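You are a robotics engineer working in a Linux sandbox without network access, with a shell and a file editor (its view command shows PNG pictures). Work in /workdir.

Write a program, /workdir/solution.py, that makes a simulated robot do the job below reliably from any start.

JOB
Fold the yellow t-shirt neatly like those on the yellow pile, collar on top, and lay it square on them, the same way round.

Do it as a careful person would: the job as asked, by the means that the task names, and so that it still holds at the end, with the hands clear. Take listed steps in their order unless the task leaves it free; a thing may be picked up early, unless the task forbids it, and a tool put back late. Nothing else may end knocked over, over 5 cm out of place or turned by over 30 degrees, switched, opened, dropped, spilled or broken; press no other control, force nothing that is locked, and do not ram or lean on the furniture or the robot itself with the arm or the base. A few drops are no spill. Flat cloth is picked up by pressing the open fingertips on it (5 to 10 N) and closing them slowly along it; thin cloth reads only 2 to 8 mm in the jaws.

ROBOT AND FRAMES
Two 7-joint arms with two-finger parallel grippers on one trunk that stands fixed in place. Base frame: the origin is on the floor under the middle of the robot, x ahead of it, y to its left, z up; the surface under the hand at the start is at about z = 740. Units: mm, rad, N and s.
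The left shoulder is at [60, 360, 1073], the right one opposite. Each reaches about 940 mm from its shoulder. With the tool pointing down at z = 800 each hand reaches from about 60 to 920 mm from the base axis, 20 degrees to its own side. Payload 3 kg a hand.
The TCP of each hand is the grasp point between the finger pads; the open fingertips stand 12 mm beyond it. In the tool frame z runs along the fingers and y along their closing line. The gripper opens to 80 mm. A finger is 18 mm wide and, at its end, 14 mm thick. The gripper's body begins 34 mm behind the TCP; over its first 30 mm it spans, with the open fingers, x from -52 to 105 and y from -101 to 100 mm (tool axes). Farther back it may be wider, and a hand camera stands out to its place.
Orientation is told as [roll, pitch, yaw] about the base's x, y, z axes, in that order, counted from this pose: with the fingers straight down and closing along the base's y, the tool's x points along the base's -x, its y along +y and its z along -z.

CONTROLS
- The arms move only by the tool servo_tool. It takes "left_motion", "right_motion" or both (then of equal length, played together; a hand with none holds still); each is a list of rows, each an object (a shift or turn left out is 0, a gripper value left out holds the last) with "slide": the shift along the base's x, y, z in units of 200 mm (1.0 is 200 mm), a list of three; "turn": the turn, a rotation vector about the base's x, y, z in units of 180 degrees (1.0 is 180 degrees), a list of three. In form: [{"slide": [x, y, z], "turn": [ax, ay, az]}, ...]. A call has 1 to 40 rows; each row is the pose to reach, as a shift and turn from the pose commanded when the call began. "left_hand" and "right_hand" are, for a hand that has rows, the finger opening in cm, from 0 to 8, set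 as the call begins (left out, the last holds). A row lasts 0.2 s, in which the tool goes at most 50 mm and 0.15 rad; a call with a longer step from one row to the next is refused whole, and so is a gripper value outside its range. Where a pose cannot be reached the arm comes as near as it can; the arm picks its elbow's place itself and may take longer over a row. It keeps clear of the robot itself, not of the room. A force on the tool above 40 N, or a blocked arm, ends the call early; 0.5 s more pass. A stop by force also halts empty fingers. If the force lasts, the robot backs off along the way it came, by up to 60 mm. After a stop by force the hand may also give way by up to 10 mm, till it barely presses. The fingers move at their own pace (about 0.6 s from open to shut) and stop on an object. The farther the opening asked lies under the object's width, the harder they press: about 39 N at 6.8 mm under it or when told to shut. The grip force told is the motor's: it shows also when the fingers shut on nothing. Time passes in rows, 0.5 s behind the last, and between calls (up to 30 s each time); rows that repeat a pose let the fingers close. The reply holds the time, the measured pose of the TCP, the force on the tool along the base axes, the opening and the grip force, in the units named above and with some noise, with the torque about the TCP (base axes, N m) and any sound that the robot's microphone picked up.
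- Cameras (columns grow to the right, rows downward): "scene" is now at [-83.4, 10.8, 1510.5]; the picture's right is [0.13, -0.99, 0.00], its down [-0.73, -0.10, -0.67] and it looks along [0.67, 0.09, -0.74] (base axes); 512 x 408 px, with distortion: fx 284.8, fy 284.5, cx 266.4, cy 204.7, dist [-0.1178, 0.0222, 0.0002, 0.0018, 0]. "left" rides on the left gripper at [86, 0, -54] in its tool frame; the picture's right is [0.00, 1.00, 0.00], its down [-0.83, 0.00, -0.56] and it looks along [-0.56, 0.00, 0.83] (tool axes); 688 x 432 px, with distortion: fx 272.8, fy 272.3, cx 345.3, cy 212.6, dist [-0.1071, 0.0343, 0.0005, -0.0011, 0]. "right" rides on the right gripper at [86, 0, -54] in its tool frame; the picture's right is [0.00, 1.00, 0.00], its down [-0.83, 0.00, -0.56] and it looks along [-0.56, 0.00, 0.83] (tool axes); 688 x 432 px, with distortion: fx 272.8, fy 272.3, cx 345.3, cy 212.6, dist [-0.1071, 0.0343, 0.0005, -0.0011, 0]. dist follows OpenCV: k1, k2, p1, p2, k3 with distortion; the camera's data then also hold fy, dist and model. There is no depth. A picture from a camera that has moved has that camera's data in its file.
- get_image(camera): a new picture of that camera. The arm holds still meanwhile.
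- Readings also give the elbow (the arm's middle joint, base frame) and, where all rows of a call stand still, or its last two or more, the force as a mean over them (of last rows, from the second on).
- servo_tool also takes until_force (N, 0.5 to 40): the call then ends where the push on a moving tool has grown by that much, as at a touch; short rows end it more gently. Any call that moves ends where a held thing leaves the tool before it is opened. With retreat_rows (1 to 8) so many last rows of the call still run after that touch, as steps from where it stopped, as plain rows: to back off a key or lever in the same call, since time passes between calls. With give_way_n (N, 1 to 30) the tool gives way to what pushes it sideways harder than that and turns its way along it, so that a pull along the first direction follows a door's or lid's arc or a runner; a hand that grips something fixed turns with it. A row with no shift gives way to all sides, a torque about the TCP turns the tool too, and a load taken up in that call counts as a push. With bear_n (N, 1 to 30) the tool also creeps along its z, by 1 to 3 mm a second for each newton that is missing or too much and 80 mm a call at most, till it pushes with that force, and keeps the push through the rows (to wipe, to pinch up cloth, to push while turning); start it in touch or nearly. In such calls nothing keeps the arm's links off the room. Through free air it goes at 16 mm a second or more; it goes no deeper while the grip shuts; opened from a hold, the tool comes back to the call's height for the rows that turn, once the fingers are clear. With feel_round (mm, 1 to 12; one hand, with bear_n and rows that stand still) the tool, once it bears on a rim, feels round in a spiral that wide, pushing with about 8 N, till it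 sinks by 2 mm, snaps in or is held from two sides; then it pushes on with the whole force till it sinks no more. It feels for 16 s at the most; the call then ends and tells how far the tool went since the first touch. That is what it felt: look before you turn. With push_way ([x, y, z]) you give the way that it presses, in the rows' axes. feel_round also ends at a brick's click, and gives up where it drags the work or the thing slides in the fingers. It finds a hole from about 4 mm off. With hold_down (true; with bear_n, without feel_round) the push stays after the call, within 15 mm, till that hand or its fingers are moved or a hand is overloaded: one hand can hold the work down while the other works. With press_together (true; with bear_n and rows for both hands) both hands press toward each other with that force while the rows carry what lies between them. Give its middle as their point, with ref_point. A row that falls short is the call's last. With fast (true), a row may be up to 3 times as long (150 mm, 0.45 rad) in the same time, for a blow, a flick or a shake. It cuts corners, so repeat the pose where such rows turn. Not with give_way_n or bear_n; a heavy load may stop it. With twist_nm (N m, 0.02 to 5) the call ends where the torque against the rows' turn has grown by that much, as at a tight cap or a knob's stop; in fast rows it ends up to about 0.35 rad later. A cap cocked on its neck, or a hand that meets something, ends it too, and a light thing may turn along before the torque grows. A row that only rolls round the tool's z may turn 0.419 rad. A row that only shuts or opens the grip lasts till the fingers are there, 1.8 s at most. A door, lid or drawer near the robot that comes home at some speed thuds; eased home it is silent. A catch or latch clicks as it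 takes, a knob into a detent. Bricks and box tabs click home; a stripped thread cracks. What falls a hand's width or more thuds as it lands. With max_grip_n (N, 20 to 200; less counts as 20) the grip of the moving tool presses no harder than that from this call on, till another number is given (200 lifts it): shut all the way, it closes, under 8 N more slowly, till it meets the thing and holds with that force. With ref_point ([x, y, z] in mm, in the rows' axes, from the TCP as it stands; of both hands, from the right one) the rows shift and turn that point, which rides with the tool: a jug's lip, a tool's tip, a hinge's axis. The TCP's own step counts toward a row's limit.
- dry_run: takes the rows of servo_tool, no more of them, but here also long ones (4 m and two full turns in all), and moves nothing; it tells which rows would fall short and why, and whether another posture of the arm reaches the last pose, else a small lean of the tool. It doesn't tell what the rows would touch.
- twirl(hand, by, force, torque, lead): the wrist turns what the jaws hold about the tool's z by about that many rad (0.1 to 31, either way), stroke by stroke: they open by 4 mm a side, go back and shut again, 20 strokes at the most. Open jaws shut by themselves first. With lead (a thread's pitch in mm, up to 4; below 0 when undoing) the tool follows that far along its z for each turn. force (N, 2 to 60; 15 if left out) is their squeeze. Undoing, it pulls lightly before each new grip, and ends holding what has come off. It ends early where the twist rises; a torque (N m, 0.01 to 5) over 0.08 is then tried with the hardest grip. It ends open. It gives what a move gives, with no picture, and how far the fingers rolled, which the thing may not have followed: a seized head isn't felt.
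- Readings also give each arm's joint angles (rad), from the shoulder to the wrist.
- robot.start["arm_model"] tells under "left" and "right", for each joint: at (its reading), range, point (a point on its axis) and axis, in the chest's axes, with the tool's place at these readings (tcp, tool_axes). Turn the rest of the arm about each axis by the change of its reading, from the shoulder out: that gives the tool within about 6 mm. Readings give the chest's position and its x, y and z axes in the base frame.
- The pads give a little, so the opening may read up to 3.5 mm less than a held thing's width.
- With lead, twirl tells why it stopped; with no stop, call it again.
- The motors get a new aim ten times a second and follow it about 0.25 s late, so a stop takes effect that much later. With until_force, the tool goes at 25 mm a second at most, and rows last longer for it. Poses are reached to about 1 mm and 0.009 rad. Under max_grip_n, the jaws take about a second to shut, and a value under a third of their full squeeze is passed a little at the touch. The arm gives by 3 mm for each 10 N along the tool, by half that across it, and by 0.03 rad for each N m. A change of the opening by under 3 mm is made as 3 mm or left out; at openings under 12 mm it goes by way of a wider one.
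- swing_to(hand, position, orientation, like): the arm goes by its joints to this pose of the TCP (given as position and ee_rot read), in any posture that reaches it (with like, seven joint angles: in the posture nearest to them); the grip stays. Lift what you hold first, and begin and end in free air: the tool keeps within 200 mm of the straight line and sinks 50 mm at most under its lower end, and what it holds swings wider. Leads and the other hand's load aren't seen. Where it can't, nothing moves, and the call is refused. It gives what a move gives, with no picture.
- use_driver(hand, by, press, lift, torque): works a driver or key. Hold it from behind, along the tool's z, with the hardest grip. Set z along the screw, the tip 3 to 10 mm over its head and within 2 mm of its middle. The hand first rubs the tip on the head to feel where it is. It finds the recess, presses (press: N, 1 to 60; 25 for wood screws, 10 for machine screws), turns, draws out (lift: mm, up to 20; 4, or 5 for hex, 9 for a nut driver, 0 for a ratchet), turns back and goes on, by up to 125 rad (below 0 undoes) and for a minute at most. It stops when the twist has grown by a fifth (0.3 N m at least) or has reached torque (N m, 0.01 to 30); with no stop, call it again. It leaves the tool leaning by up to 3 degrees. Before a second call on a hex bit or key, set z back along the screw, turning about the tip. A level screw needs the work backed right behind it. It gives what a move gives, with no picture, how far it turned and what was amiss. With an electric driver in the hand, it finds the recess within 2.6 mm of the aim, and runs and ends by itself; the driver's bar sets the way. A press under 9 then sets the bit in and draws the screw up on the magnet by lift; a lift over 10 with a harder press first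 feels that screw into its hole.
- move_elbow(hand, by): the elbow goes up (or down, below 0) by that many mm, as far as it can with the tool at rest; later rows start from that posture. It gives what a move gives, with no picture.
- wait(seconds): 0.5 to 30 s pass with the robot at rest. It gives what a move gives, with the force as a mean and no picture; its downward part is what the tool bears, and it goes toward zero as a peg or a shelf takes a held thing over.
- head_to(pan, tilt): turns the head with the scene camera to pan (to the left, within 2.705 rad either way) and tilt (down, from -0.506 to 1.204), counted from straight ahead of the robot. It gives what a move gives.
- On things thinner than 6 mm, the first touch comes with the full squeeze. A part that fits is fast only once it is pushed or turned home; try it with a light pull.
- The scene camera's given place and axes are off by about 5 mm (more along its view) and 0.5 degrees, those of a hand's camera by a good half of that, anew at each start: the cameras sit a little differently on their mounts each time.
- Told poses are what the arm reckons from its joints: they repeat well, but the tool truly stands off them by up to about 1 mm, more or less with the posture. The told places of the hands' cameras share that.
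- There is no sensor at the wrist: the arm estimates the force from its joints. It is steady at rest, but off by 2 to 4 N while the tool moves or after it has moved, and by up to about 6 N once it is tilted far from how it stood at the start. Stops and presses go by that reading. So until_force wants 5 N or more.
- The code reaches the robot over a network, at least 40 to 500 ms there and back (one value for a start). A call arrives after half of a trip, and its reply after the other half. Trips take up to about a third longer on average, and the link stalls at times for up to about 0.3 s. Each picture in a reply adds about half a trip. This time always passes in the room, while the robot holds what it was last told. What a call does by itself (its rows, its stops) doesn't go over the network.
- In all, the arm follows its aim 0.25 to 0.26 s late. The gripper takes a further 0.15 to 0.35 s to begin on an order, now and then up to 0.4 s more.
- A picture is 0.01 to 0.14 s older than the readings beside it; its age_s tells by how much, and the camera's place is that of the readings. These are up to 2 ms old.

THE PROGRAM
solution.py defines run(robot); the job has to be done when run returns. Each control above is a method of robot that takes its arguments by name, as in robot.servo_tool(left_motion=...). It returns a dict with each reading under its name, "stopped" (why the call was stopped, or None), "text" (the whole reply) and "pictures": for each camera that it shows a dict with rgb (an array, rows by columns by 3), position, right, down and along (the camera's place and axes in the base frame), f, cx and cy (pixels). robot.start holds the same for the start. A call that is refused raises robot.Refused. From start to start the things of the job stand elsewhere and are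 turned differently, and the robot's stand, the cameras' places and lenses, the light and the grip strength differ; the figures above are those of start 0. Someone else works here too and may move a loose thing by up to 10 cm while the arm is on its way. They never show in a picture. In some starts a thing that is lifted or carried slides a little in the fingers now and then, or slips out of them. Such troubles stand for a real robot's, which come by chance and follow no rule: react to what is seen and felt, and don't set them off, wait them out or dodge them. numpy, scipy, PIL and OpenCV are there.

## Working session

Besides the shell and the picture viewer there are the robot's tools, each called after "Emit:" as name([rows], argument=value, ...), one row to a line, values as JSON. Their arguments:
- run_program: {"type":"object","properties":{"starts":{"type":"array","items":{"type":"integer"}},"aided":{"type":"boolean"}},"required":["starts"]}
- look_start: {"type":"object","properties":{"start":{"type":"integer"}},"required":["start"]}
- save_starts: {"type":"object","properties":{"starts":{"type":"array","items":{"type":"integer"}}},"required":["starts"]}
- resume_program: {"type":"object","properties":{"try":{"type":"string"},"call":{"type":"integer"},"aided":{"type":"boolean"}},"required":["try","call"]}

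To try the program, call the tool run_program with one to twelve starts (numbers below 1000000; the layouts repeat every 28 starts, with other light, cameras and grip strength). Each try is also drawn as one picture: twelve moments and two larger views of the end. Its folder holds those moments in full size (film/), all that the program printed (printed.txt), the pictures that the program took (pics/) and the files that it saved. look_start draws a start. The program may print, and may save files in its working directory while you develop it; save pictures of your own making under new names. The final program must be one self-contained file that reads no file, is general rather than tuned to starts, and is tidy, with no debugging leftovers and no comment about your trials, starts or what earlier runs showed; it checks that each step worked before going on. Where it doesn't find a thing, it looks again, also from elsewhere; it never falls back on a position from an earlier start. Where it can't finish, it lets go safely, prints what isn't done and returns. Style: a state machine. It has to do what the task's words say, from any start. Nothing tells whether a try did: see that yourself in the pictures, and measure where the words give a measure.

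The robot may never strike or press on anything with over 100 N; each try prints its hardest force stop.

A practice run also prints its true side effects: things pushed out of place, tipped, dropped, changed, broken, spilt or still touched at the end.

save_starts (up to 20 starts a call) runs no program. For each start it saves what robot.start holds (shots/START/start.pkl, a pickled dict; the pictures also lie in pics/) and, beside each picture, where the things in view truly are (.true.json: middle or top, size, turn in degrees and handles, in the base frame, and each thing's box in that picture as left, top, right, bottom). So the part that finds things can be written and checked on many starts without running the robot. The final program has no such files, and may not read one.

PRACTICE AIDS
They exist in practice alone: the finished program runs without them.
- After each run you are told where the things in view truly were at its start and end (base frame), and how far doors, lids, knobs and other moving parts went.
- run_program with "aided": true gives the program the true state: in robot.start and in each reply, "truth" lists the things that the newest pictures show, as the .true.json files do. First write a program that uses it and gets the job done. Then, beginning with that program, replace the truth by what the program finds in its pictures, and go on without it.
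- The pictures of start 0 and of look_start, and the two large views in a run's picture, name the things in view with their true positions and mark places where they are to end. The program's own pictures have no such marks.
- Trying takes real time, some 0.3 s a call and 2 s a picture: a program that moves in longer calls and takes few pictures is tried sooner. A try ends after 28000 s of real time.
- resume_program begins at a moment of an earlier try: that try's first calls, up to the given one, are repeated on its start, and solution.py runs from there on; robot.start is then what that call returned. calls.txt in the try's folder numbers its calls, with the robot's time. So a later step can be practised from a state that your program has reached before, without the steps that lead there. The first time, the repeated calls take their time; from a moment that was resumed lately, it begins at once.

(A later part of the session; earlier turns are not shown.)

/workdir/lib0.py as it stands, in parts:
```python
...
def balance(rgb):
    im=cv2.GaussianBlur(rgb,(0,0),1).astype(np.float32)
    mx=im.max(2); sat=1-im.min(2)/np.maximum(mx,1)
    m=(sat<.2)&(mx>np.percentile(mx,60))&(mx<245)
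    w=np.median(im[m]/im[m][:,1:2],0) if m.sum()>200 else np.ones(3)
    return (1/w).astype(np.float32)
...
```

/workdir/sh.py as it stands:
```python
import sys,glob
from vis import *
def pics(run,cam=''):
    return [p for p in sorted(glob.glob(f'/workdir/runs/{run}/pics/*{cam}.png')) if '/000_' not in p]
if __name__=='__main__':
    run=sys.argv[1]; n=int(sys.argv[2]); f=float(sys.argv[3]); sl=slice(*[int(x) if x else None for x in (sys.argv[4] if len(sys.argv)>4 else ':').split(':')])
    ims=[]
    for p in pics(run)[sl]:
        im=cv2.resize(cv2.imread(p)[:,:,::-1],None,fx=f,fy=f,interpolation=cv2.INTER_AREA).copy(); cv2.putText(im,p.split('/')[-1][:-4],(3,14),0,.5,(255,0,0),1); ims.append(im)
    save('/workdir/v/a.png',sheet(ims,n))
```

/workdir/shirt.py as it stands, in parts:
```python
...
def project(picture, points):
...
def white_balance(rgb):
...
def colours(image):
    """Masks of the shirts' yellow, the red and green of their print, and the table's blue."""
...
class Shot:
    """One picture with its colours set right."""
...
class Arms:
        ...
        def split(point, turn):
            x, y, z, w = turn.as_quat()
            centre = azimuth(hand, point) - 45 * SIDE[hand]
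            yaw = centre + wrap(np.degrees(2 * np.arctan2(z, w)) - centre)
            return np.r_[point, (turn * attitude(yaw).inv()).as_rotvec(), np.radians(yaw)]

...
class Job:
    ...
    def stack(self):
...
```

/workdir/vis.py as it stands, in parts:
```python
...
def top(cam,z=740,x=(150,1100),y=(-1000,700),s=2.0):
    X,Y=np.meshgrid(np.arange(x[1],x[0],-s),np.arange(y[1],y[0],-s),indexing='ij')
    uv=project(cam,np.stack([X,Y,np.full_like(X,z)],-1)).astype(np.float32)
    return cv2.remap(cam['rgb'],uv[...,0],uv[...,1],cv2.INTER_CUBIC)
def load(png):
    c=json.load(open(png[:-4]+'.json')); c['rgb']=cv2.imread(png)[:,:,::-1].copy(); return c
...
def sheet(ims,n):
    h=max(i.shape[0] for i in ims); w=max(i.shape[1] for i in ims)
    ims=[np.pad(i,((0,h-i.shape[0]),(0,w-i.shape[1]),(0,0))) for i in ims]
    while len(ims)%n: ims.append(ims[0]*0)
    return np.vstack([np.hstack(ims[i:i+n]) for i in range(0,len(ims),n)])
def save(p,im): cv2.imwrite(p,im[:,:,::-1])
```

Emit:
run_program(starts=[1,6,8,10,12,15,17,18,24,27,20,0], aided=true)

```text
start 1: the program ran to its end; ended at 284 s after 111 calls; force stops 0; side effects: none; picture: runs/008_start1/film.png
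truly, at the start (base frame, mm): yellow t-shirt middle [600.0, 200.0, 778.0], its own corners (two of the hem, then the upper outer ends) [[584.0, 167.0, 746.0], [580.0, 226.0, 746.0], [552.0, 280.0, 746.0], [651.0, 167.0, 746.0]], the middle of its top edge [601.0, 244.0, 792.0], 18% lying open; felt basket middle [592.0, 209.0, 770.0], turned -77.0 degrees
truly, at the end (base frame, mm): yellow t-shirt middle [449.0, -133.0, 747.0], its own corners (two of the hem, then the upper outer ends) [[638.0, -306.0, 742.0], [649.0, -55.0, 742.0], [379.0, -31.0, 741.0], [372.0, -311.0, 749.0]], the middle of its top edge [301.0, -69.0, 745.0], 75% lying open; folded yellow t-shirt middle [597.0, -540.0, 771.0], turned -63.0 degrees; folded yellow t-shirt middle [599.0, -551.0, 750.0], turned -65.0 degrees; felt basket middle [592.0, 209.0, 770.0], turned -77.0 degrees

start 6: the program ran to its end; ended at 277 s after 170 calls; force stops 2, the hardest at 40 N; side effects: painting tee is still touched; picture: runs/008_start6/film.png
truly, at the start (base frame, mm): yellow t-shirt middle [657.0, 184.0, 778.0], its own corners (two of the hem, then the upper outer ends) [[630.0, 159.0, 746.0], [647.0, 216.0, 746.0], [639.0, 275.0, 746.0], [693.0, 136.0, 746.0]], the middle of its top edge [672.0, 226.0, 792.0], 18% lying open; felt basket middle [652.0, 195.0, 770.0], turned -97.0 degrees
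truly, at the end (base frame, mm): yellow t-shirt middle [545.0, -93.0, 1187.0], its own corners (two of the hem, then the upper outer ends) [[554.0, -165.0, 1399.0], [573.0, -150.0, 1183.0], [546.0, -27.0, 957.0], [530.0, -129.0, 1142.0]], the middle of its top edge [548.0, -42.0, 1038.0], 11% lying open

start 8: the program ran to its end; ended at 275 s after 166 calls; force stops 0; side effects: painting tee is still touched; pressed on partition with the arm or base; picture: runs/008_start8/film.png
truly, at the start (base frame, mm): yellow t-shirt middle [556.0, 245.0, 778.0], its own corners (two of the hem, then the upper outer ends) [[523.0, 230.0, 746.0], [557.0, 278.0, 746.0], [569.0, 337.0, 746.0], [575.0, 188.0, 746.0]], the middle of its top edge [584.0, 279.0, 792.0], 19% lying open; felt basket middle [555.0, 257.0, 770.0], turned -116.0 degrees
truly, at the end (base frame, mm): yellow t-shirt middle [551.0, -33.0, 1258.0], its own corners (two of the hem, then the upper outer ends) [[569.0, -82.0, 1241.0], [550.0, -58.0, 1469.0], [587.0, 19.0, 1185.0], [489.0, -97.0, 1057.0]], the middle of its top edge [613.0, -42.0, 1090.0], 13% lying open; felt basket middle [555.0, 257.0, 770.0], turned -116.0 degrees

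start 10: the program ran to its end; ended at 273 s after 155 calls; force stops 1, the hardest at 40 N; side effects: painting tee is still touched; pressed on partition with the arm or base; picture: runs/008_start10/film.png
truly, at the start (base frame, mm): yellow t-shirt middle [558.0, 246.0, 778.0], its own corners (two of the hem, then the upper outer ends) [[525.0, 231.0, 746.0], [559.0, 279.0, 746.0], [571.0, 339.0, 746.0], [578.0, 189.0, 746.0]], the middle of its top edge [586.0, 281.0, 792.0], 19% lying open; felt basket middle [557.0, 258.0, 770.0], turned -115.0 degrees
truly, at the end (base frame, mm): yellow t-shirt middle [557.0, -82.0, 1213.0], its own corners (two of the hem, then the upper outer ends) [[573.0, -126.0, 1215.0], [538.0, -118.0, 1437.0], [584.0, -131.0, 1145.0], [537.0, -25.0, 987.0]], the middle of its top edge [542.0, -78.0, 1048.0], 11% lying open

start 12: the program ran to its end; ended at 279 s after 197 calls; force stops 2, the hardest at 50 N; side effects: painting tee is still touched; pressed on partition with the arm or base; picture: runs/008_start12/film.png
truly, at the start (base frame, mm): yellow t-shirt middle [548.0, 305.0, 778.0], its own corners (two of the hem, then the upper outer ends) [[531.0, 272.0, 746.0], [528.0, 331.0, 746.0], [500.0, 385.0, 746.0], [598.0, 272.0, 746.0]], the middle of its top edge [548.0, 349.0, 792.0], 19% lying open; felt basket middle [539.0, 313.0, 770.0], turned -77.0 degrees
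truly, at the end (base frame, mm): yellow t-shirt middle [548.0, -68.0, 1210.0], its own corners (two of the hem, then the upper outer ends) [[547.0, -119.0, 1454.0], [533.0, -138.0, 1210.0], [537.0, -19.0, 981.0], [518.0, -31.0, 1155.0]], the middle of its top edge [602.0, -73.0, 1051.0], 9% lying open

start 15: the program ran to its end; ended at 280 s after 123 calls; force stops 0; side effects: none; picture: runs/008_start15/film.png
truly, at the start (base frame, mm): yellow t-shirt middle [664.0, 236.0, 778.0], its own corners (two of the hem, then the upper outer ends) [[642.0, 206.0, 746.0], [649.0, 265.0, 746.0], [631.0, 323.0, 746.0], [708.0, 194.0, 746.0]], the middle of its top edge [672.0, 279.0, 792.0], 19% lying open; felt basket middle [657.0, 246.0, 770.0], turned -87.0 degrees
truly, at the end (base frame, mm): yellow t-shirt middle [509.0, -102.0, 740.0], its own corners (two of the hem, then the upper outer ends) [[322.0, -271.0, 729.0], [329.0, -12.0, 646.0], [584.0, 19.0, 741.0], [673.0, -282.0, 743.0]], the middle of its top edge [699.0, -36.0, 742.0], 69% lying open; folded yellow t-shirt middle [702.0, -516.0, 771.0], turned -66.0 degrees; folded yellow t-shirt middle [704.0, -525.0, 750.0], turned -69.0 degrees

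start 17: the program ran to its end; ended at 271 s after 181 calls; force stops 0; side effects: painting tee is still touched; picture: runs/008_start17/film.png
truly, at the start (base frame, mm): yellow t-shirt middle [616.0, 210.0, 778.0], its own corners (two of the hem, then the upper outer ends) [[588.0, 186.0, 746.0], [608.0, 242.0, 746.0], [604.0, 302.0, 746.0], [649.0, 160.0, 746.0]], the middle of its top edge [634.0, 251.0, 792.0], 18% lying open; felt basket middle [612.0, 221.0, 770.0], turned -101.0 degrees
truly, at the end (base frame, mm): yellow t-shirt middle [540.0, -37.0, 1253.0], its own corners (two of the hem, then the upper outer ends) [[566.0, -54.0, 1220.0], [543.0, -55.0, 1472.0], [575.0, -107.0, 1205.0], [519.0, 41.0, 1025.0]], the middle of its top edge [546.0, -65.0, 1110.0], 13% lying open; felt basket middle [612.0, 221.0, 770.0], turned -101.0 degrees

start 18: the program ran to its end; ended at 304 s after 132 calls; force stops 1, the hardest at 40 N; side effects: none; picture: runs/008_start18/film.png
truly, at the start (base frame, mm): yellow t-shirt middle [696.0, 236.0, 778.0], its own corners (two of the hem, then the upper outer ends) [[679.0, 203.0, 746.0], [676.0, 263.0, 746.0], [649.0, 316.0, 746.0], [746.0, 203.0, 746.0]], the middle of its top edge [697.0, 280.0, 792.0], 19% lying open
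truly, at the end (base frame, mm): yellow t-shirt middle [504.0, -93.0, 748.0], its own corners (two of the hem, then the upper outer ends) [[616.0, -291.0, 742.0], [480.0, -318.0, 761.0], [533.0, 19.0, 749.0], [692.0, -22.0, 741.0]], the middle of its top edge [467.0, 92.0, 742.0], 62% lying open; folded yellow t-shirt middle [572.0, -474.0, 771.0], turned -82.0 degrees; folded yellow t-shirt middle [574.0, -478.0, 750.0], turned -84.0 degrees; felt basket middle [688.0, 245.0, 770.0], turned -78.0 degrees

start 24: the program ran to its end; ended at 323 s after 158 calls; force stops 0; side effects: painting tee is still touched; picture: runs/008_start24/film.png
truly, at the start (base frame, mm): yellow t-shirt middle [594.0, 236.0, 778.0], its own corners (two of the hem, then the upper outer ends) [[584.0, 201.0, 746.0], [570.0, 259.0, 746.0], [533.0, 306.0, 746.0], [650.0, 213.0, 746.0]], the middle of its top edge [586.0, 280.0, 792.0], 18% lying open; felt basket middle [584.0, 243.0, 770.0], turned -67.0 degrees
truly, at the end (base frame, mm): yellow t-shirt middle [565.0, -70.0, 1209.0], its own corners (two of the hem, then the upper outer ends) [[544.0, -8.0, 981.0], [577.0, -113.0, 1148.0], [554.0, -65.0, 1475.0], [611.0, -106.0, 1011.0]], the middle of its top edge [603.0, -20.0, 1249.0], 9% lying open; felt basket middle [584.0, 243.0, 770.0], turned -67.0 degrees

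start 27: the program ran to its end; ended at 286 s after 119 calls; force stops 0; side effects: painting tee is still touched; picture: runs/008_start27/film.png
truly, at the start (base frame, mm): yellow t-shirt middle [630.0, 227.0, 778.0], its own corners (two of the hem, then the upper outer ends) [[602.0, 202.0, 746.0], [620.0, 258.0, 746.0], [612.0, 318.0, 746.0], [666.0, 179.0, 746.0]], the middle of its top edge [645.0, 268.0, 792.0], 19% lying open; felt basket middle [624.0, 238.0, 770.0], turned -97.0 degrees
truly, at the end (base frame, mm): yellow t-shirt middle [639.0, -364.0, 890.0], its own corners (two of the hem, then the upper outer ends) [[641.0, -346.0, 1142.0], [681.0, -380.0, 937.0], [600.0, -265.0, 741.0], [593.0, -451.0, 828.0]], the middle of its top edge [678.0, -382.0, 742.0], 13% lying open; folded yellow t-shirt middle [612.0, -529.0, 771.0], turned -98.0 degrees; folded yellow t-shirt middle [609.0, -543.0, 750.0], turned -101.0 degrees

start 20: the program ran to its end; ended at 271 s after 204 calls; force stops 0; side effects: painting tee is still touched; picture: runs/008_start20/film.png
truly, at the start (base frame, mm): yellow t-shirt middle [585.0, 163.0, 778.0], its own corners (two of the hem, then the upper outer ends) [[551.0, 148.0, 746.0], [586.0, 196.0, 746.0], [598.0, 255.0, 746.0], [603.0, 106.0, 746.0]], the middle of its top edge [613.0, 197.0, 792.0], 18% lying open; felt basket middle [583.0, 175.0, 770.0], turned -116.0 degrees
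truly, at the end (base frame, mm): yellow t-shirt middle [554.0, -27.0, 1264.0], its own corners (two of the hem, then the upper outer ends) [[549.0, -54.0, 1449.0], [613.0, -31.0, 1285.0], [609.0, -25.0, 1054.0], [487.0, -23.0, 1188.0]], the middle of its top edge [580.0, -74.0, 1097.0], 10% lying open

start 0: the program ran to its end; ended at 285 s after 131 calls; force stops 0; side effects: none; picture: runs/008_start0/film.png
truly, at the start (base frame, mm): yellow t-shirt middle [713.0, 156.0, 778.0], its own corners (two of the hem, then the upper outer ends) [[699.0, 122.0, 746.0], [691.0, 181.0, 746.0], [659.0, 232.0, 746.0], [766.0, 128.0, 746.0]], the middle of its top edge [710.0, 201.0, 792.0], 19% lying open; felt basket middle [704.0, 164.0, 770.0], turned -72.0 degrees
truly, at the end (base frame, mm): yellow t-shirt middle [505.0, -190.0, 726.0], its own corners (two of the hem, then the upper outer ends) [[391.0, -416.0, 698.0], [629.0, -379.0, 751.0], [728.0, -104.0, 742.0], [396.0, -97.0, 575.0]], the middle of its top edge [487.0, -6.0, 742.0], 70% lying open; folded yellow t-shirt middle [747.0, -584.0, 771.0], turned -63.0 degrees; folded yellow t-shirt middle [750.0, -595.0, 750.0], turned -66.0 degrees
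```

```bash
cd /workdir; cat > brief.py <<'EOF'
import sys,re,glob
run=sys.argv[1]; n=int(sys.argv[2]) if len(sys.argv)>2 else 900
for d in sorted(glob.glob(f'runs/{run}_start*'),key=lambda s:int(s.split('start')[1])):
    if len(sys.argv)>3 and d.split('start')[1] not in sys.argv[3:]: continue
    out=[];t=0;pic=-1
    for l in open(d+'/log.txt'):
        m=re.match(r'\[(\d+)\] t=([\d.]+)',l)
        if m:
            t=float(m[2]); c=m[1]
            if 'STOP' in l and 'until_force' not in l: out.append('STOP@'+c)
            if 'SHORT' in l: out.append('SHORT@'+c)
        if l.startswith('  PIC'): pic=int(l.split()[1])
        if l.startswith('# '):
            l=l[2:].strip()
            if l.startswith('STATE'): out.append(f'|{l[6:]}@{t:.0f}/p{pic+1}')
            elif l.startswith(('pinch','near ','corner','VARIANT')) and not l.startswith('near fold'): pass
            elif l.startswith('regrasp'): w=l.split(); out.append(w[2][0]+w[4])
            else: out.append(l.replace('SETBACK','!!').replace('the ','').replace('overlap ','').replace('face_up','up'))
    print(d.split('start')[1]+':',' '.join(out)[:n]); print()
EOF
python3 brief.py 008 800
```

```text
0: |survey@0/p0 |pick_up@5/p3 |shake_out@13/p3 r221 l391 r375 l439 |find_hem@71/p18 hem hand right apex at -0.07 |spread@92/p20 span 195 -> 254 SHORT@61 spread 0.76 area 106772 up 0 |turn_over@112/p22 cuff [-192.  327.] hem [-81.   6.] span 316 -> 367 |inspect@143/p23 inspect 0.87 up 0 folded 0 angle 75.4 origin [ 442. -397.] off [44. 10.] worst -19 36 |turn_over@145/p24 cuff [233. 288.] hem [151.   8.] SHORT@80 SHORT@81 span 263 -> 341 |inspect@172/p25 inspect 0.91 up 1 folded 0 angle 87.5 origin [ 497. -402.] off [27. 40.] worst -20 27 |turn_over@176/p26 cuff [246. 303.] hem [177.  35.] span 247 -> 363 |inspect@201/p27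 inspect 0.93 up 0 folded 0 angle 77.6 origin [ 439. -369.] off [19.  4.] worst -12 27 |turn_over@203/p28 cuff [233. 315.] hem [153.   1.] span 293 -> 364 |inspect@230/p29 ins

1: |survey@0/p0 |pick_up@6/p3 |shake_out@15/p3 r320 l439 r450 l431 |find_hem@80/p15 hem hand right apex at -0.23 |spread@104/p17 span 222 -> 340 spread 0.72 area 107976 up 1 |turn_over@124/p19 cuff [-167.  346.] hem [-145.    2.] span 319 -> 400 |inspect@152/p20 inspect 0.72 up 1 folded 0 angle 94.1 origin [ 507. -348.] off [90. 80.] worst -7 86 |turn_over@155/p21 cuff [164. 370.] hem [154.  80.] span 264 -> 309 |inspect@184/p22 inspect 0.78 up 0 folded 0 angle 80.3 origin [ 506. -325.] off [121.   9.] worst -16 119 |turn_over@187/p23 cuff [126. 309.] hem [148.   0.] span 283 -> 334 |inspect@218/p24 inspect 0.67 up 1 folded 0 angle 110.6 origin [ 536. -304.] off [110.  60.] worst -59 111 |turn_over@221/p25 cuff [217. 224.] hem [102. -24.] span 246 -> 282 |inspect@250/p26 inspect 0.74 up 0 fol

6: |survey@0/p0 |pick_up@5/p3 |shake_out@16/p3 r290 l388 r393 l411 |find_hem@68/p15 hem hand left apex at 0.09 STOP@48 !! a move was stopped: stopped in row 15 (right hand): force on tool passed its limit at 40 N (readings are from after stop); commanded pose is now measured one |recover@85/p17 |shake_out@88/p17 r390 l391 r385 l416 |find_hem@138/p29 hem hand left apex at 0.12 SHORT@89 !! a pinch caught nothing |recover@160/p31 SHORT@92 |shake_out@161/p31 STOP@94 !! a move was stopped: stopped in row 3 (right hand): force on tool passed its limit at 40 N (readings are from after stop); commanded pose is now measured one |recover@164/p31 |shake_out@165/p31 r408 STOP@105 !! a move was stopped: stopped in row 9 (left hand): arm was blocked (forearm on something outside); commanded pose is now mea

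8: |survey@0/p0 |pick_up@6/p3 |shake_out@15/p3 r218 l444 r420 l425 |find_hem@74/p15 hem hand right apex at -0.31 |spread@96/p17 span 236 -> 338 spread 0.67 area 104112 up 1 |turn_over@116/p19 cuff [-131.  318.] hem [-138.  -50.] STOP@59 !! a move was stopped: stopped in row 1 (left hand): arm was blocked (forearm on something outside); commanded pose is now measured one |recover@121/p19 |pick_up@127/p20 |shake_out@141/p20 STOP@68 !! a move was stopped: stopped in row 3 (left hand): arm was blocked (forearm on something outside); commanded pose is now measured one |recover@144/p20 |shake_out@145/p20 STOP@71 !! a move was stopped: stopped in row 2 (left hand): arm was blocked; commanded pose is now measured one |recover@148/p20 |shake_out@150/p20 STOP@74 !! a move was stopped: stopped in row 2 

10: |survey@0/p0 |pick_up@6/p3 |shake_out@14/p3 r223 l463 r469 l451 |find_hem@66/p15 hem hand right apex at -0.22 |spread@86/p17 span 218 -> 336 spread 0.59 area 83700 up 1 !! shirt did not open |recover@109/p19 |pick_up@114/p20 |shake_out@126/p20 l278 r452 STOP@84 !! a move was stopped: stopped in row 11 (left hand): arm was blocked; commanded pose is now measured one |recover@161/p26 |shake_out@162/p26 l439 r445 STOP@103 !! a move was stopped: stopped in row 9 (left hand): arm was blocked (forearm on something outside); commanded pose is now measured one |recover@193/p32 |shake_out@195/p32 STOP@106 !! a move was stopped: stopped in row 2 (left hand): arm was blocked (forearm on something outside); commanded pose is now measured one |recover@198/p32 |shake_out@199/p32 STOP@109 !! a move was s

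12: |survey@0/p0 |pick_up@5/p3 |shake_out@13/p3 r239 l444 r440 l456 |find_hem@82/p21 STOP@58 !! a move was stopped: stopped in row 13 (left hand): force on tool passed its limit at 40 N (readings are from after stop); commanded pose is now measured one |recover@89/p21 |shake_out@93/p21 l451 r455 l456 r437 |find_hem@141/p33 STOP@94 !! a move was stopped: stopped in row 13 (left hand): force on tool passed its limit at 50 N (readings are from after stop); commanded pose is now measured one |recover@148/p33 |shake_out@155/p33 STOP@98 !! a move was stopped: stopped in row 6 (left hand): arm was blocked (forearm on something outside); commanded pose is now measured one |recover@159/p33 |shake_out@160/p33 STOP@101 !! a move was stopped: stopped in row 2 (left hand): arm was blocked (forearm on somet

15: |survey@0/p0 |pick_up@5/p3 |shake_out@17/p3 r335 l433 r442 l445 |find_hem@70/p15 hem hand right apex at -0.08 |spread@91/p17 span 232 -> 338 spread 0.72 area 102696 up 1 |turn_over@113/p19 cuff [-112.  301.] hem [-155.    0.] span 283 -> 330 |inspect@140/p20 inspect 0.67 up 1 folded 0 angle 92.1 origin [ 502. -334.] off [89. 83.] worst -18 117 |turn_over@142/p21 cuff [171. 380.] hem [147.  83.] span 272 -> 329 |inspect@170/p22 inspect 0.79 up 0 folded 0 angle 113.5 origin [ 584. -322.] off [73. 68.] worst -59 80 |turn_over@172/p23 cuff [192. 380.] hem [89. 10.] span 358 -> 400 |inspect@196/p24 inspect 0.74 up 1 folded 0 angle 100.1 origin [ 517. -295.] off [85. 68.] worst -10 85 |turn_over@199/p25 cuff [168. 366.] hem [150.  67.] span 273 -> 318 |inspect@223/p26 inspect 0.79 up 0 folded 0 

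17: |survey@0/p0 |pick_up@5/p3 |shake_out@13/p3 r227 l375 r372 l405 |find_hem@64/p15 hem hand right apex at -0.03 |spread@84/p17 span 249 -> 340 spread 0.63 area 90248 up 1 |turn_over@102/p19 cuff [-121.  274.] hem [-153.    5.] STOP@59 !! a move was stopped: stopped in row 1 (left hand): arm was blocked (forearm on something outside); commanded pose is now measured one |recover@106/p19 |pick_up@111/p20 !! a pinch caught nothing |recover@117/p20 |pick_up@122/p21 |shake_out@132/p21 STOP@74 !! a move was stopped: stopped in row 3 (left hand): arm was blocked (forearm on something outside); commanded pose is now measured one |recover@135/p21 |shake_out@136/p21 STOP@77 !! a move was stopped: stopped in row 3 (left hand): arm was blocked (forearm on something outside); commanded pose is now measure

18: |survey@0/p0 |pick_up@6/p3 |shake_out@18/p3 r286 l396 r399 l415 |find_hem@74/p15 hem hand left apex at 0.12 STOP@48 !! a move was stopped: stopped in row 17 (right hand): force on tool passed its limit at 40 N (readings are from after stop); commanded pose is now measured one |recover@94/p17 |shake_out@96/p17 r386 l396 r368 l399 |find_hem@157/p29 hem hand right apex at -0.02 |spread@179/p31 span 204 -> 279 spread 0.78 area 109848 up 0 |turn_over@203/p33 cuff [-165.  317.] hem [-154.   -3.] span 296 -> 329 |inspect@234/p34 inspect 0.91 up 0 folded 0 angle 96.3 origin [ 456. -297.] off [43. 11.] worst -14 41 |turn_over@237/p35 cuff [213. 300.] hem [147.   6.] span 275 -> 383 |inspect@263/p36 inspect 0.88 up 1 folded 0 angle 75.1 origin [ 390. -296.] off [14. 31.] worst -18 47 |turn_over@266/

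20: |survey@0/p0 |pick_up@6/p3 |shake_out@16/p3 r218 STOP@18 !! a move was stopped: stopped in row 12 (left hand): arm was blocked; commanded pose is now measured one |recover@36/p6 |shake_out@37/p6 STOP@21 !! a move was stopped: stopped in row 2 (left hand): arm was blocked (hand on something outside); commanded pose is now measured one |recover@40/p6 |shake_out@42/p6 STOP@24 !! a move was stopped: stopped in row 2 (left hand): arm was blocked (hand on something outside); commanded pose is now measured one |recover@44/p6 |shake_out@45/p6 STOP@27 !! a move was stopped: stopped in row 2 (left hand): arm was blocked (hand on something outside); commanded pose is now measured one |recover@48/p6 |shake_out@49/p6 STOP@30 !! a move was stopped: stopped in row 2 (left hand): arm was blocked (hand on 

24: |survey@0/p0 |pick_up@5/p3 |shake_out@13/p3 r320 l428 r444 l436 |find_hem@67/p15 hem hand right apex at -0.21 |spread@88/p17 span 266 -> 338 spread 0.68 area 107744 up 1 |turn_over@107/p19 cuff [-131.  371.] hem [-138.  -54.] span 402 -> 412 SHORT@67 |inspect@138/p20 inspect 0.73 up 1 folded 0 angle 103.4 origin [ 546. -321.] off [91. 74.] worst -8 86 |turn_over@142/p21 cuff [168. 378.] hem [149.  74.] span 280 -> 322 |inspect@165/p22 inspect 0.77 up 0 folded 0 angle 91.1 origin [ 539. -323.] off [98. 36.] worst -18 96 |turn_over@168/p23 cuff [152. 297.] hem [122. -11.] span 283 -> 341 |inspect@196/p24 inspect 0.87 up 1 folded 0 angle 163.1 origin [ 662. -174.] off [55. 37.] worst -13 56 |turn_over@199/p25 cuff [191. 343.] hem [143.  34.] span 288 -> 372 |inspect@225/p26 inspect 0.89 up 0 

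27: |survey@0/p0 |pick_up@5/p3 |shake_out@15/p3 r210 l445 r455 l433 |find_hem@69/p15 hem hand right apex at -0.18 |spread@90/p17 span 258 -> 339 spread 0.71 area 113020 up 1 |turn_over@112/p19 cuff [-103.  374.] hem [-143.  -28.] span 381 -> 399 |inspect@146/p20 inspect 0.72 up 1 folded 0 angle 102.8 origin [ 535. -318.] off [88. 76.] worst -8 91 |turn_over@148/p21 cuff [170. 375.] hem [147.  75.] span 276 -> 324 |inspect@176/p22 inspect 0.71 up 0 folded 0 angle 85.4 origin [ 499. -349.] off [103.  55.] worst -20 86 |turn_over@178/p23 cuff [146. 359.] hem [147.  54.] span 278 -> 333 |inspect@207/p24 inspect 0.69 up 1 folded 0 angle 84.3 origin [ 475. -348.] off [79. 96.] worst -15 105 |turn_over@210/p25 cuff [179. 373.] hem [144.  95.] span 253 -> 303 |inspect@235/p26 inspect 0.70 up 0 folded 
```

View /workdir/runs/008_start8/film.png

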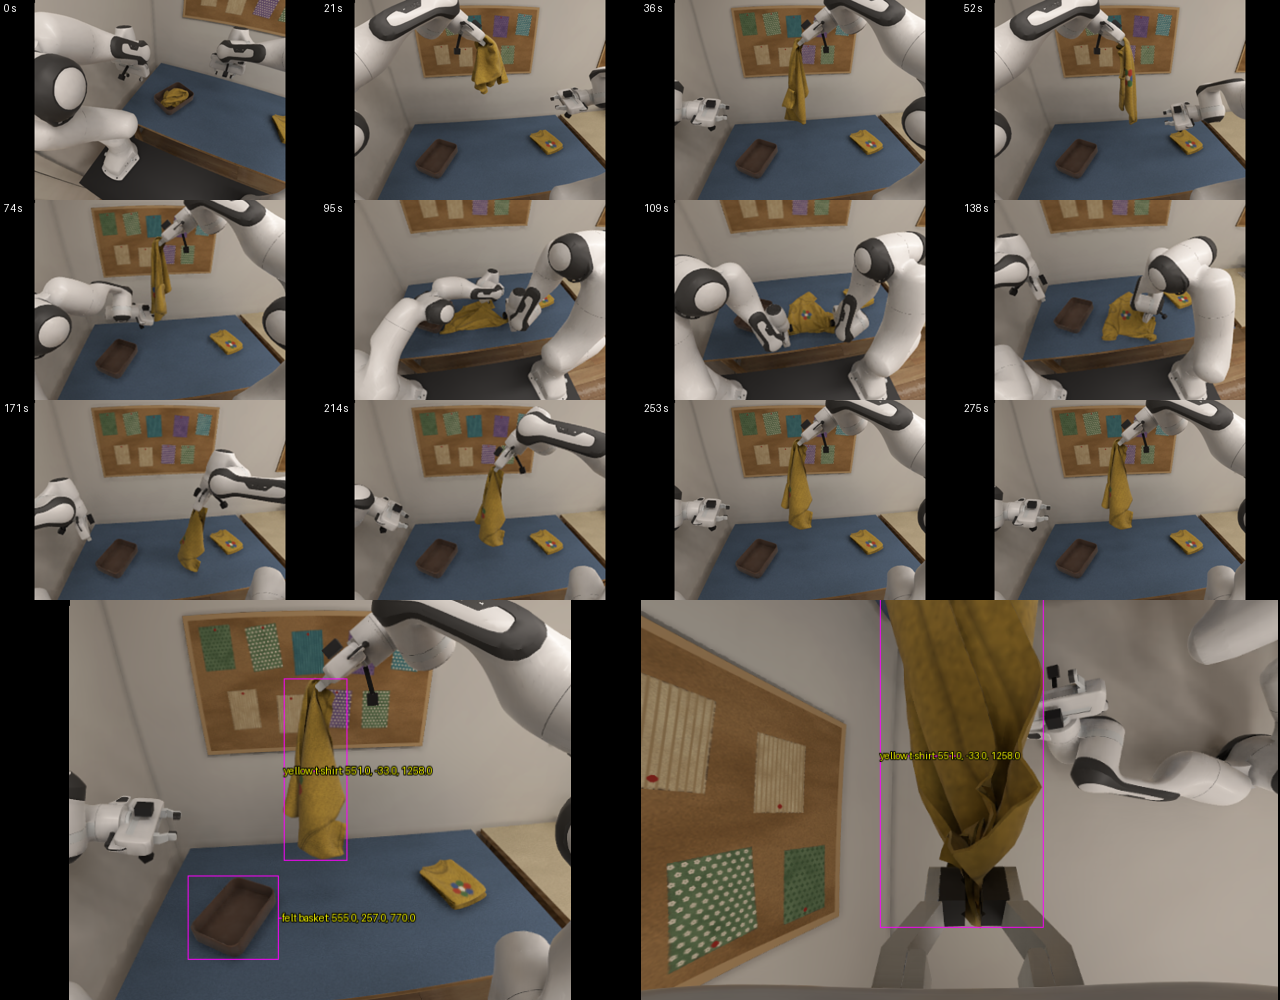

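```bash
cd /workdir && grep -v PIC runs/008_start20/log.txt | sed -n 18,32p | cut -c1-220; grep -v PIC runs/008_start8/log.txt | sed -n 62,82p | cut -c1-220; sed -n 56,60p runs/008_start8/calls.txt | cut -c1-300
```

```text
[13] t=24.4 real=264 get_image camera=right L(550,-60,1490) g7.0 F(0,-0,0) R(487,-294,1315) g80.1 F(0,-3,1)
[14] t=24.4 real=274 get_image camera=scene L(550,-60,1490) g7.0 F(0,-0,0) R(487,-294,1315) g80.1 F(0,-3,1)
[15] t=27.6 real=307   L(550,-60,1490) g7.0 F(0,1,-2) R(536,-65,1272) g80.1 F(-0,-3,0)
[16] t=30.5 real=344  right_hand=0.0 L(550,-60,1490) g7.0 F(1,1,-2) R(536,-65,1271) g3.3 F(-1,-2,1)
# regrasp 1 right length 218
[17] t=32.3 real=375   L(550,27,1330) g7.0 F(1,-0,-0) R(550,-148,1330) g3.3 F(-0,-1,0)
[18] t=36.1 real=422  left_hand=8.0 L(485,282,1214) g79.9 F(1,1,-1) R(549,-68,1473) g3.3 F(-0,-1,0) STOP stopped in row 12 (left hand): the arm was blocked; the commanded pose is now the measured one
# SETBACK a move was stopped: stopped in row 12 (left hand): the arm was blocked; the commanded pose is now the measured one
# STATE recover
[19] t=37.2 real=430   L(486,282,1214) g79.9 F(0,2,-0) R(549,-69,1473) g3.3 F(-0,-1,0)
# STATE shake_out
[20] t=38.6 real=439 head_to pan=-0.1 tilt=0.5 L(486,282,1214) g79.9 F(0,2,-0) R(549,-69,1473) g3.3 F(-0,-1,0)
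[21] t=39.8 real=448  left_hand=8.0 L(482,282,1214) g79.9 F(-0,0,-1) R(550,-67,1476) g3.3 F(-1,-2,-0) STOP stopped in row 2 (left hand): the arm was blocked (hand on something outside); the commanded pose is now the meas
# SETBACK a move was stopped: stopped in row 2 (left hand): the arm was blocked (hand on something outside); the commanded pose is now the measured one
# STATE recover
[49] t=94.5 real=1022  bear_n=8 L(633,-174,754) g36.5 F(3,3,6) R(400,-249,796) g3.0 F(-1,1,0)
[50] t=95.9 real=1037  bear_n=8 left_hand=0.0 L(634,-175,754) g2.3 F(2,3,7) R(400,-249,796) g3.0 F(-1,1,0)
# STATE spread
[51] t=99.3 real=1078   L(599,-5,1224) g2.3 F(2,-1,-0) R(600,-241,1230) g3.0 F(1,1,0)
[52] t=102.3 real=1103  until_force=6 L(599,45,1223) g2.3 F(2,-2,-0) R(601,-293,1231) g3.0 F(0,5,-0)
# span 236 -> 338
[53] t=102.3 real=1106 get_image camera=scene L(599,45,1223) g2.3 F(2,-2,-0) R(601,-293,1231) g3.0 F(0,5,-0)
[54] t=104.7 real=1125   L(769,42,1190) g2.3 F(0,-1,-1) R(770,-289,1190) g3.0 F(0,3,0)
[55] t=109.1 real=1167   L(360,41,769) g2.3 F(2,-2,0) R(359,-290,769) g3.0 F(1,3,1)
[56] t=113.1 real=1189  left_hand=3.6 right_hand=3.6 L(361,41,879) g36.3 F(1,3,-1) R(360,-290,878) g35.9 F(1,-0,-1)
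[57] t=115.9 real=1191  right_hand=8.0 left_hand=8.0 L(431,326,1100) g79.4 F(1,1,-1) R(554,-133,1152) g80.0 F(0,1,0)
[58] t=115.9 real=1193 get_image camera=right L(431,326,1100) g79.4 F(1,1,-1) R(554,-133,1152) g80.0 F(0,1,0)
# spread overlap 0.67 area 104112 face_up 1
# STATE turn_over
# cuff [-131.  318.] hem [-138.  -50.]
# pinch left [667. -78. 752.] cost 0 yaw -201 pitch 0
# pinch right [348.  57. 752.] cost 0 yaw -21 pitch 0
[59] t=120.6 real=1198  left_hand=4.0 right_hand=4.0 L(431,329,1099) g39.5 F(2,1,0) R(554,-132,1152) g40.1 F(1,-0,-1) STOP stopped in row 1 (left hand): the arm was blocked (forearm on something outside); the commanded p
# SETBACK a move was stopped: stopped in row 1 (left hand): the arm was blocked (forearm on something outside); the commanded pose is now the measured one
# STATE recover
[60] t=123.2 real=1200  left_hand=6.0 right_hand=6.0 L(430,329,1210) g59.5 F(3,1,-0) R(554,-132,1262) g60.0 F(1,1,-0)
56 113.1 s servo_tool
57 115.9 s servo_tool
58 116.2 s get_image
59 120.6 s servo_tool
60 123.2 s servo_tool
```

```bash
cd /workdir && cat > t1.py <<'EOF'
from vis import *
from sh import pics
from lib0 import balance
ims=[]
for st in (3,7,0,8):
    cam=load(pics(f'006_start{st}')[0]); cam['rgb']=np.clip(cam['rgb']*1.3,0,255).astype(np.uint8)
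    ims.append(cam['rgb'])
save('v/a.png',sheet(ims,2))
EOF
python3 t1.py
```

```text
(no output)
```

View /workdir/v/a.png

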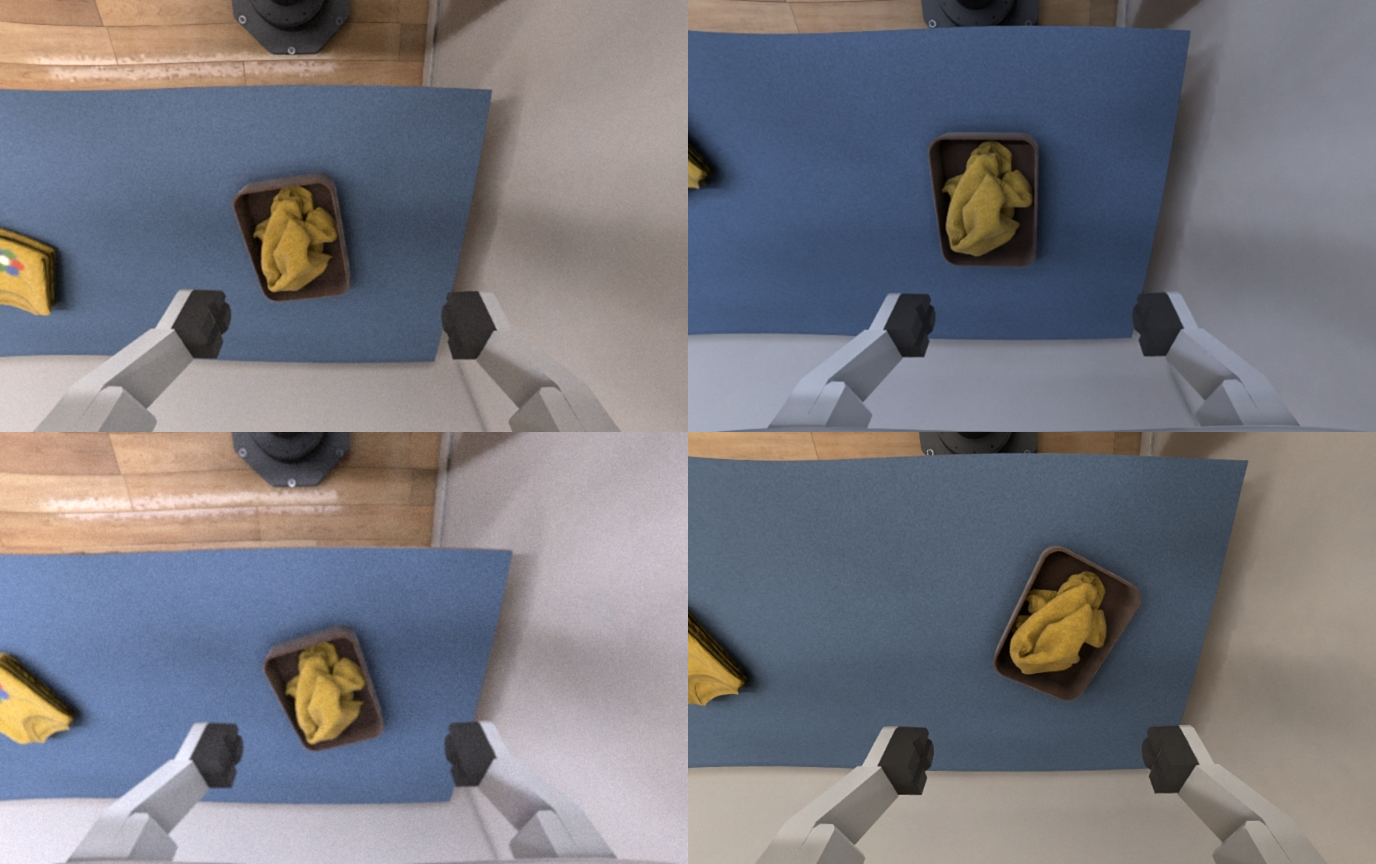

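```bash
cd /workdir && cat > t1.py <<'EOF'
import pickle,numpy as np,cv2,glob
import shirt as S, vis
from sh import pics
out=[]
for st in range(28):
    d=pickle.load(open(f'shots/{st}/start.pkl','rb'))
    ys=[]
    for c in('scene','left'):
        p=d['pictures'][c]; sh=S.Shot(p,S.white_balance(p['rgb']),c!='scene')
        G=np.stack(np.meshgrid(np.arange(200,1300,4.),np.arange(200,900,4.),[740.],indexing='ij'),-1)[:,:,0]
        u,v=S.project(p,G); im=cv2.remap(sh.image,u,v,cv2.INTER_LINEAR); b=cv2.morphologyEx(S.colours(im)[3].astype(np.uint8),cv2.MORPH_OPEN,np.ones((5,5)))>0
        rows=[G[i,b[i],1].max() for i in range(len(G)) if b[i].sum()>10]
        ys.append(np.percentile(rows,60) if rows else 0)
    out.append(f'{st}:{ys[0]:.0f}/{ys[1]:.0f}')
print(' '.join(out))
for st in (3,7,0,8,1,5,9,11):
    p=vis.load(pics(f'006_start{st}')[0]); sh=S.Shot(p,S.white_balance(p['rgb']),True)
    r=[]
    for z,x in((0,p['position'][0]-400),(740,480)):
        G=np.array([[x,y,z] for y in np.arange(300,900,2.)])[None]; u,v=S.project(p,G); im=cv2.remap(sh.image,u,v,cv2.INTER_LINEAR)
        hsv=cv2.cvtColor(im,cv2.COLOR_RGB2HSV)[0]; m=(hsv[:,1]>.3)&((hsv[:,0]>180) if z else True); k=np.argmin(m[20:])+20; r.append(G[0,k,1])
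    print(st,'floor end',r[0],'table edge',r[1])
EOF
python3 t1.py; python3 -c "
import pickle;d=pickle.load(open('/workdir/shots/0/start.pkl','rb'));import numpy as np
m=d['arm_model']['left'];print(np.array(m['range']));print(np.array(m['point']));print(np.array(m['axis']).round(2));print(m['at'],m['tcp'],m['tool_axes']);print([k for k in d])"
```

```text
0:512/516 1:556/564 2:460/468 3:460/464 4:508/520 5:484/460 6:528/512 7:464/468 8:576/568 9:520/520 10:564/564 11:480/469 12:608/620 13:480/468 14:456/464 15:568/568 16:472/468 17:512/516 18:568/568 19:464/468 20:468/468 21:472/464 22:468/468 23:472/468 24:520/520 25:480/472 26:520/520 27:508/520
3 floor end 340.0 table edge 464.0
7 floor end 340.0 table edge 466.0
0 floor end 340.0 table edge 512.0
8 floor end 340.0 table edge 340.0
1 floor end 340.0 table edge 562.0
5 floor end 340.0 table edge 458.0
9 floor end 340.0 table edge 516.0
11 floor end 340.0 table edge 470.0
[[-2.86234  2.86234]
 [-1.72788  1.72788]
 [-2.86234  2.86234]
 [ 0.10472  3.03687]
 [-2.86234  2.86234]
 [-0.57596  3.12414]
 [-3.64774  2.07694]]
[[ 60.  360.    0. ]
 [ 60.  360.    0. ]
 [ 19.8 361.1 313.4]
 [101.7 361.  323.9]
 [474.6 360.1 200.7]
 [474.6 360.1 200.7]
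 [562.6 359.8  93.7]]
[[ 0.    0.   -1.  ]
 [ 0.03  1.    0.  ]
 [ 0.13 -0.   -0.99]
 [ 0.    1.   -0.  ]
 [-0.86  0.    0.51]
 [ 0.    1.   -0.  ]
 [ 0.    0.    1.  ]]
[0.02705, -0.12741, -0.02583, 2.22896, -0.00367, 1.04039, 0.00297] [562.5, 359.8, -6.3] [[-1.0, 0.0003, 0.0003], [0.0003, 1.0, -0.0001], [-0.0003, -0.0001, -1.0]]
['stopped', 'text', 'time', 'left_position', 'left_ee_rot', 'left_wrist_force', 'left_ft_torque', 'left_finger_gap', 'left_grasp_force', 'left_joint angles', 'left_elbow', 'right_position', 'right_ee_rot', 'right_wrist_force', 'right_ft_torque', 'right_finger_gap', 'right_grasp_force', 'right_joint angles', 'right_elbow', 'chest position', 'chest axes', 'head pan, tilt', 'pictures', 'arm_model']
```

```bash
cd /workdir && cat > seq.py <<'EOF'
import sys,json,re
from vis import *
from sh import pics
from lib0 import balance
def truths(run):
    T={}
    for l in open(f'runs/{run}/log.txt'):
        if l.startswith('  PIC'):
            w=l.split(None,3); T[int(w[1])]=json.loads(w[3])
    return T
def tile(run,i,X=(300,900),Y=(-500,200),s=2.5,z=746,raw=False):
    ps=pics(run); cam=load(ps[i]); g=balance(cam['rgb']); k=1.0/max(np.percentile(cam['rgb'],90)/200,.5); cam['rgb']=np.clip(cam['rgb']*g*k,0,255).astype(np.uint8)
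    t=[x for x in truths(run).get(i,[]) if x['name']=='yellow t-shirt']
    W,H=int((Y[1]-Y[0])/s),int((X[1]-X[0])/s)
    if raw or 'scene' in ps[i]:
        c=project(cam,t[0]['centre']) if t else np.array([256,200]); f=1.25
        M=np.array([[f,0,W/2-f*c[0]],[0,f,H/2-f*c[1]]]); im=cv2.warpAffine(cam['rgb'],M,(W,H),flags=cv2.INTER_CUBIC)
        px=lambda q:M@np.r_[project(cam,q),1]
    else:
        im=top(cam,z,X,Y,s); px=lambda q:((Y[1]-q[1])/s,(X[1]-q[0])/s)
    if t:
        for k,q in enumerate(t[0]['own_corners']+[t[0]['neck']]):
            a,b=px(q); cv2.putText(im,'0123N'[k],(int(a)-4,int(b)+4),0,.4,(255,0,0) if k<2 else (255,255,255),1)
    cv2.putText(im,f"{run.split('start')[1]} p{i}",(3,12),0,.45,(255,0,255),1)
    return im
if __name__=='__main__':
    ims=[]
    for a in sys.argv[3:]:
        st,r=a.split(':'); run=f'{sys.argv[1]}_start{st}'
        for part in r.split(','):
            lo,hi=(part.split('-')*2)[:2]
            ims+=[tile(run,i) for i in range(int(lo),min(int(hi)+1,len(pics(run))))]
    save('v/a.png',sheet(ims,int(sys.argv[2])))
EOF
python3 seq.py 008 6 0:19-24 1:16-21 15:16-21 24:16-21 27:16-21 18:30-35
```

```text
(no output)
```

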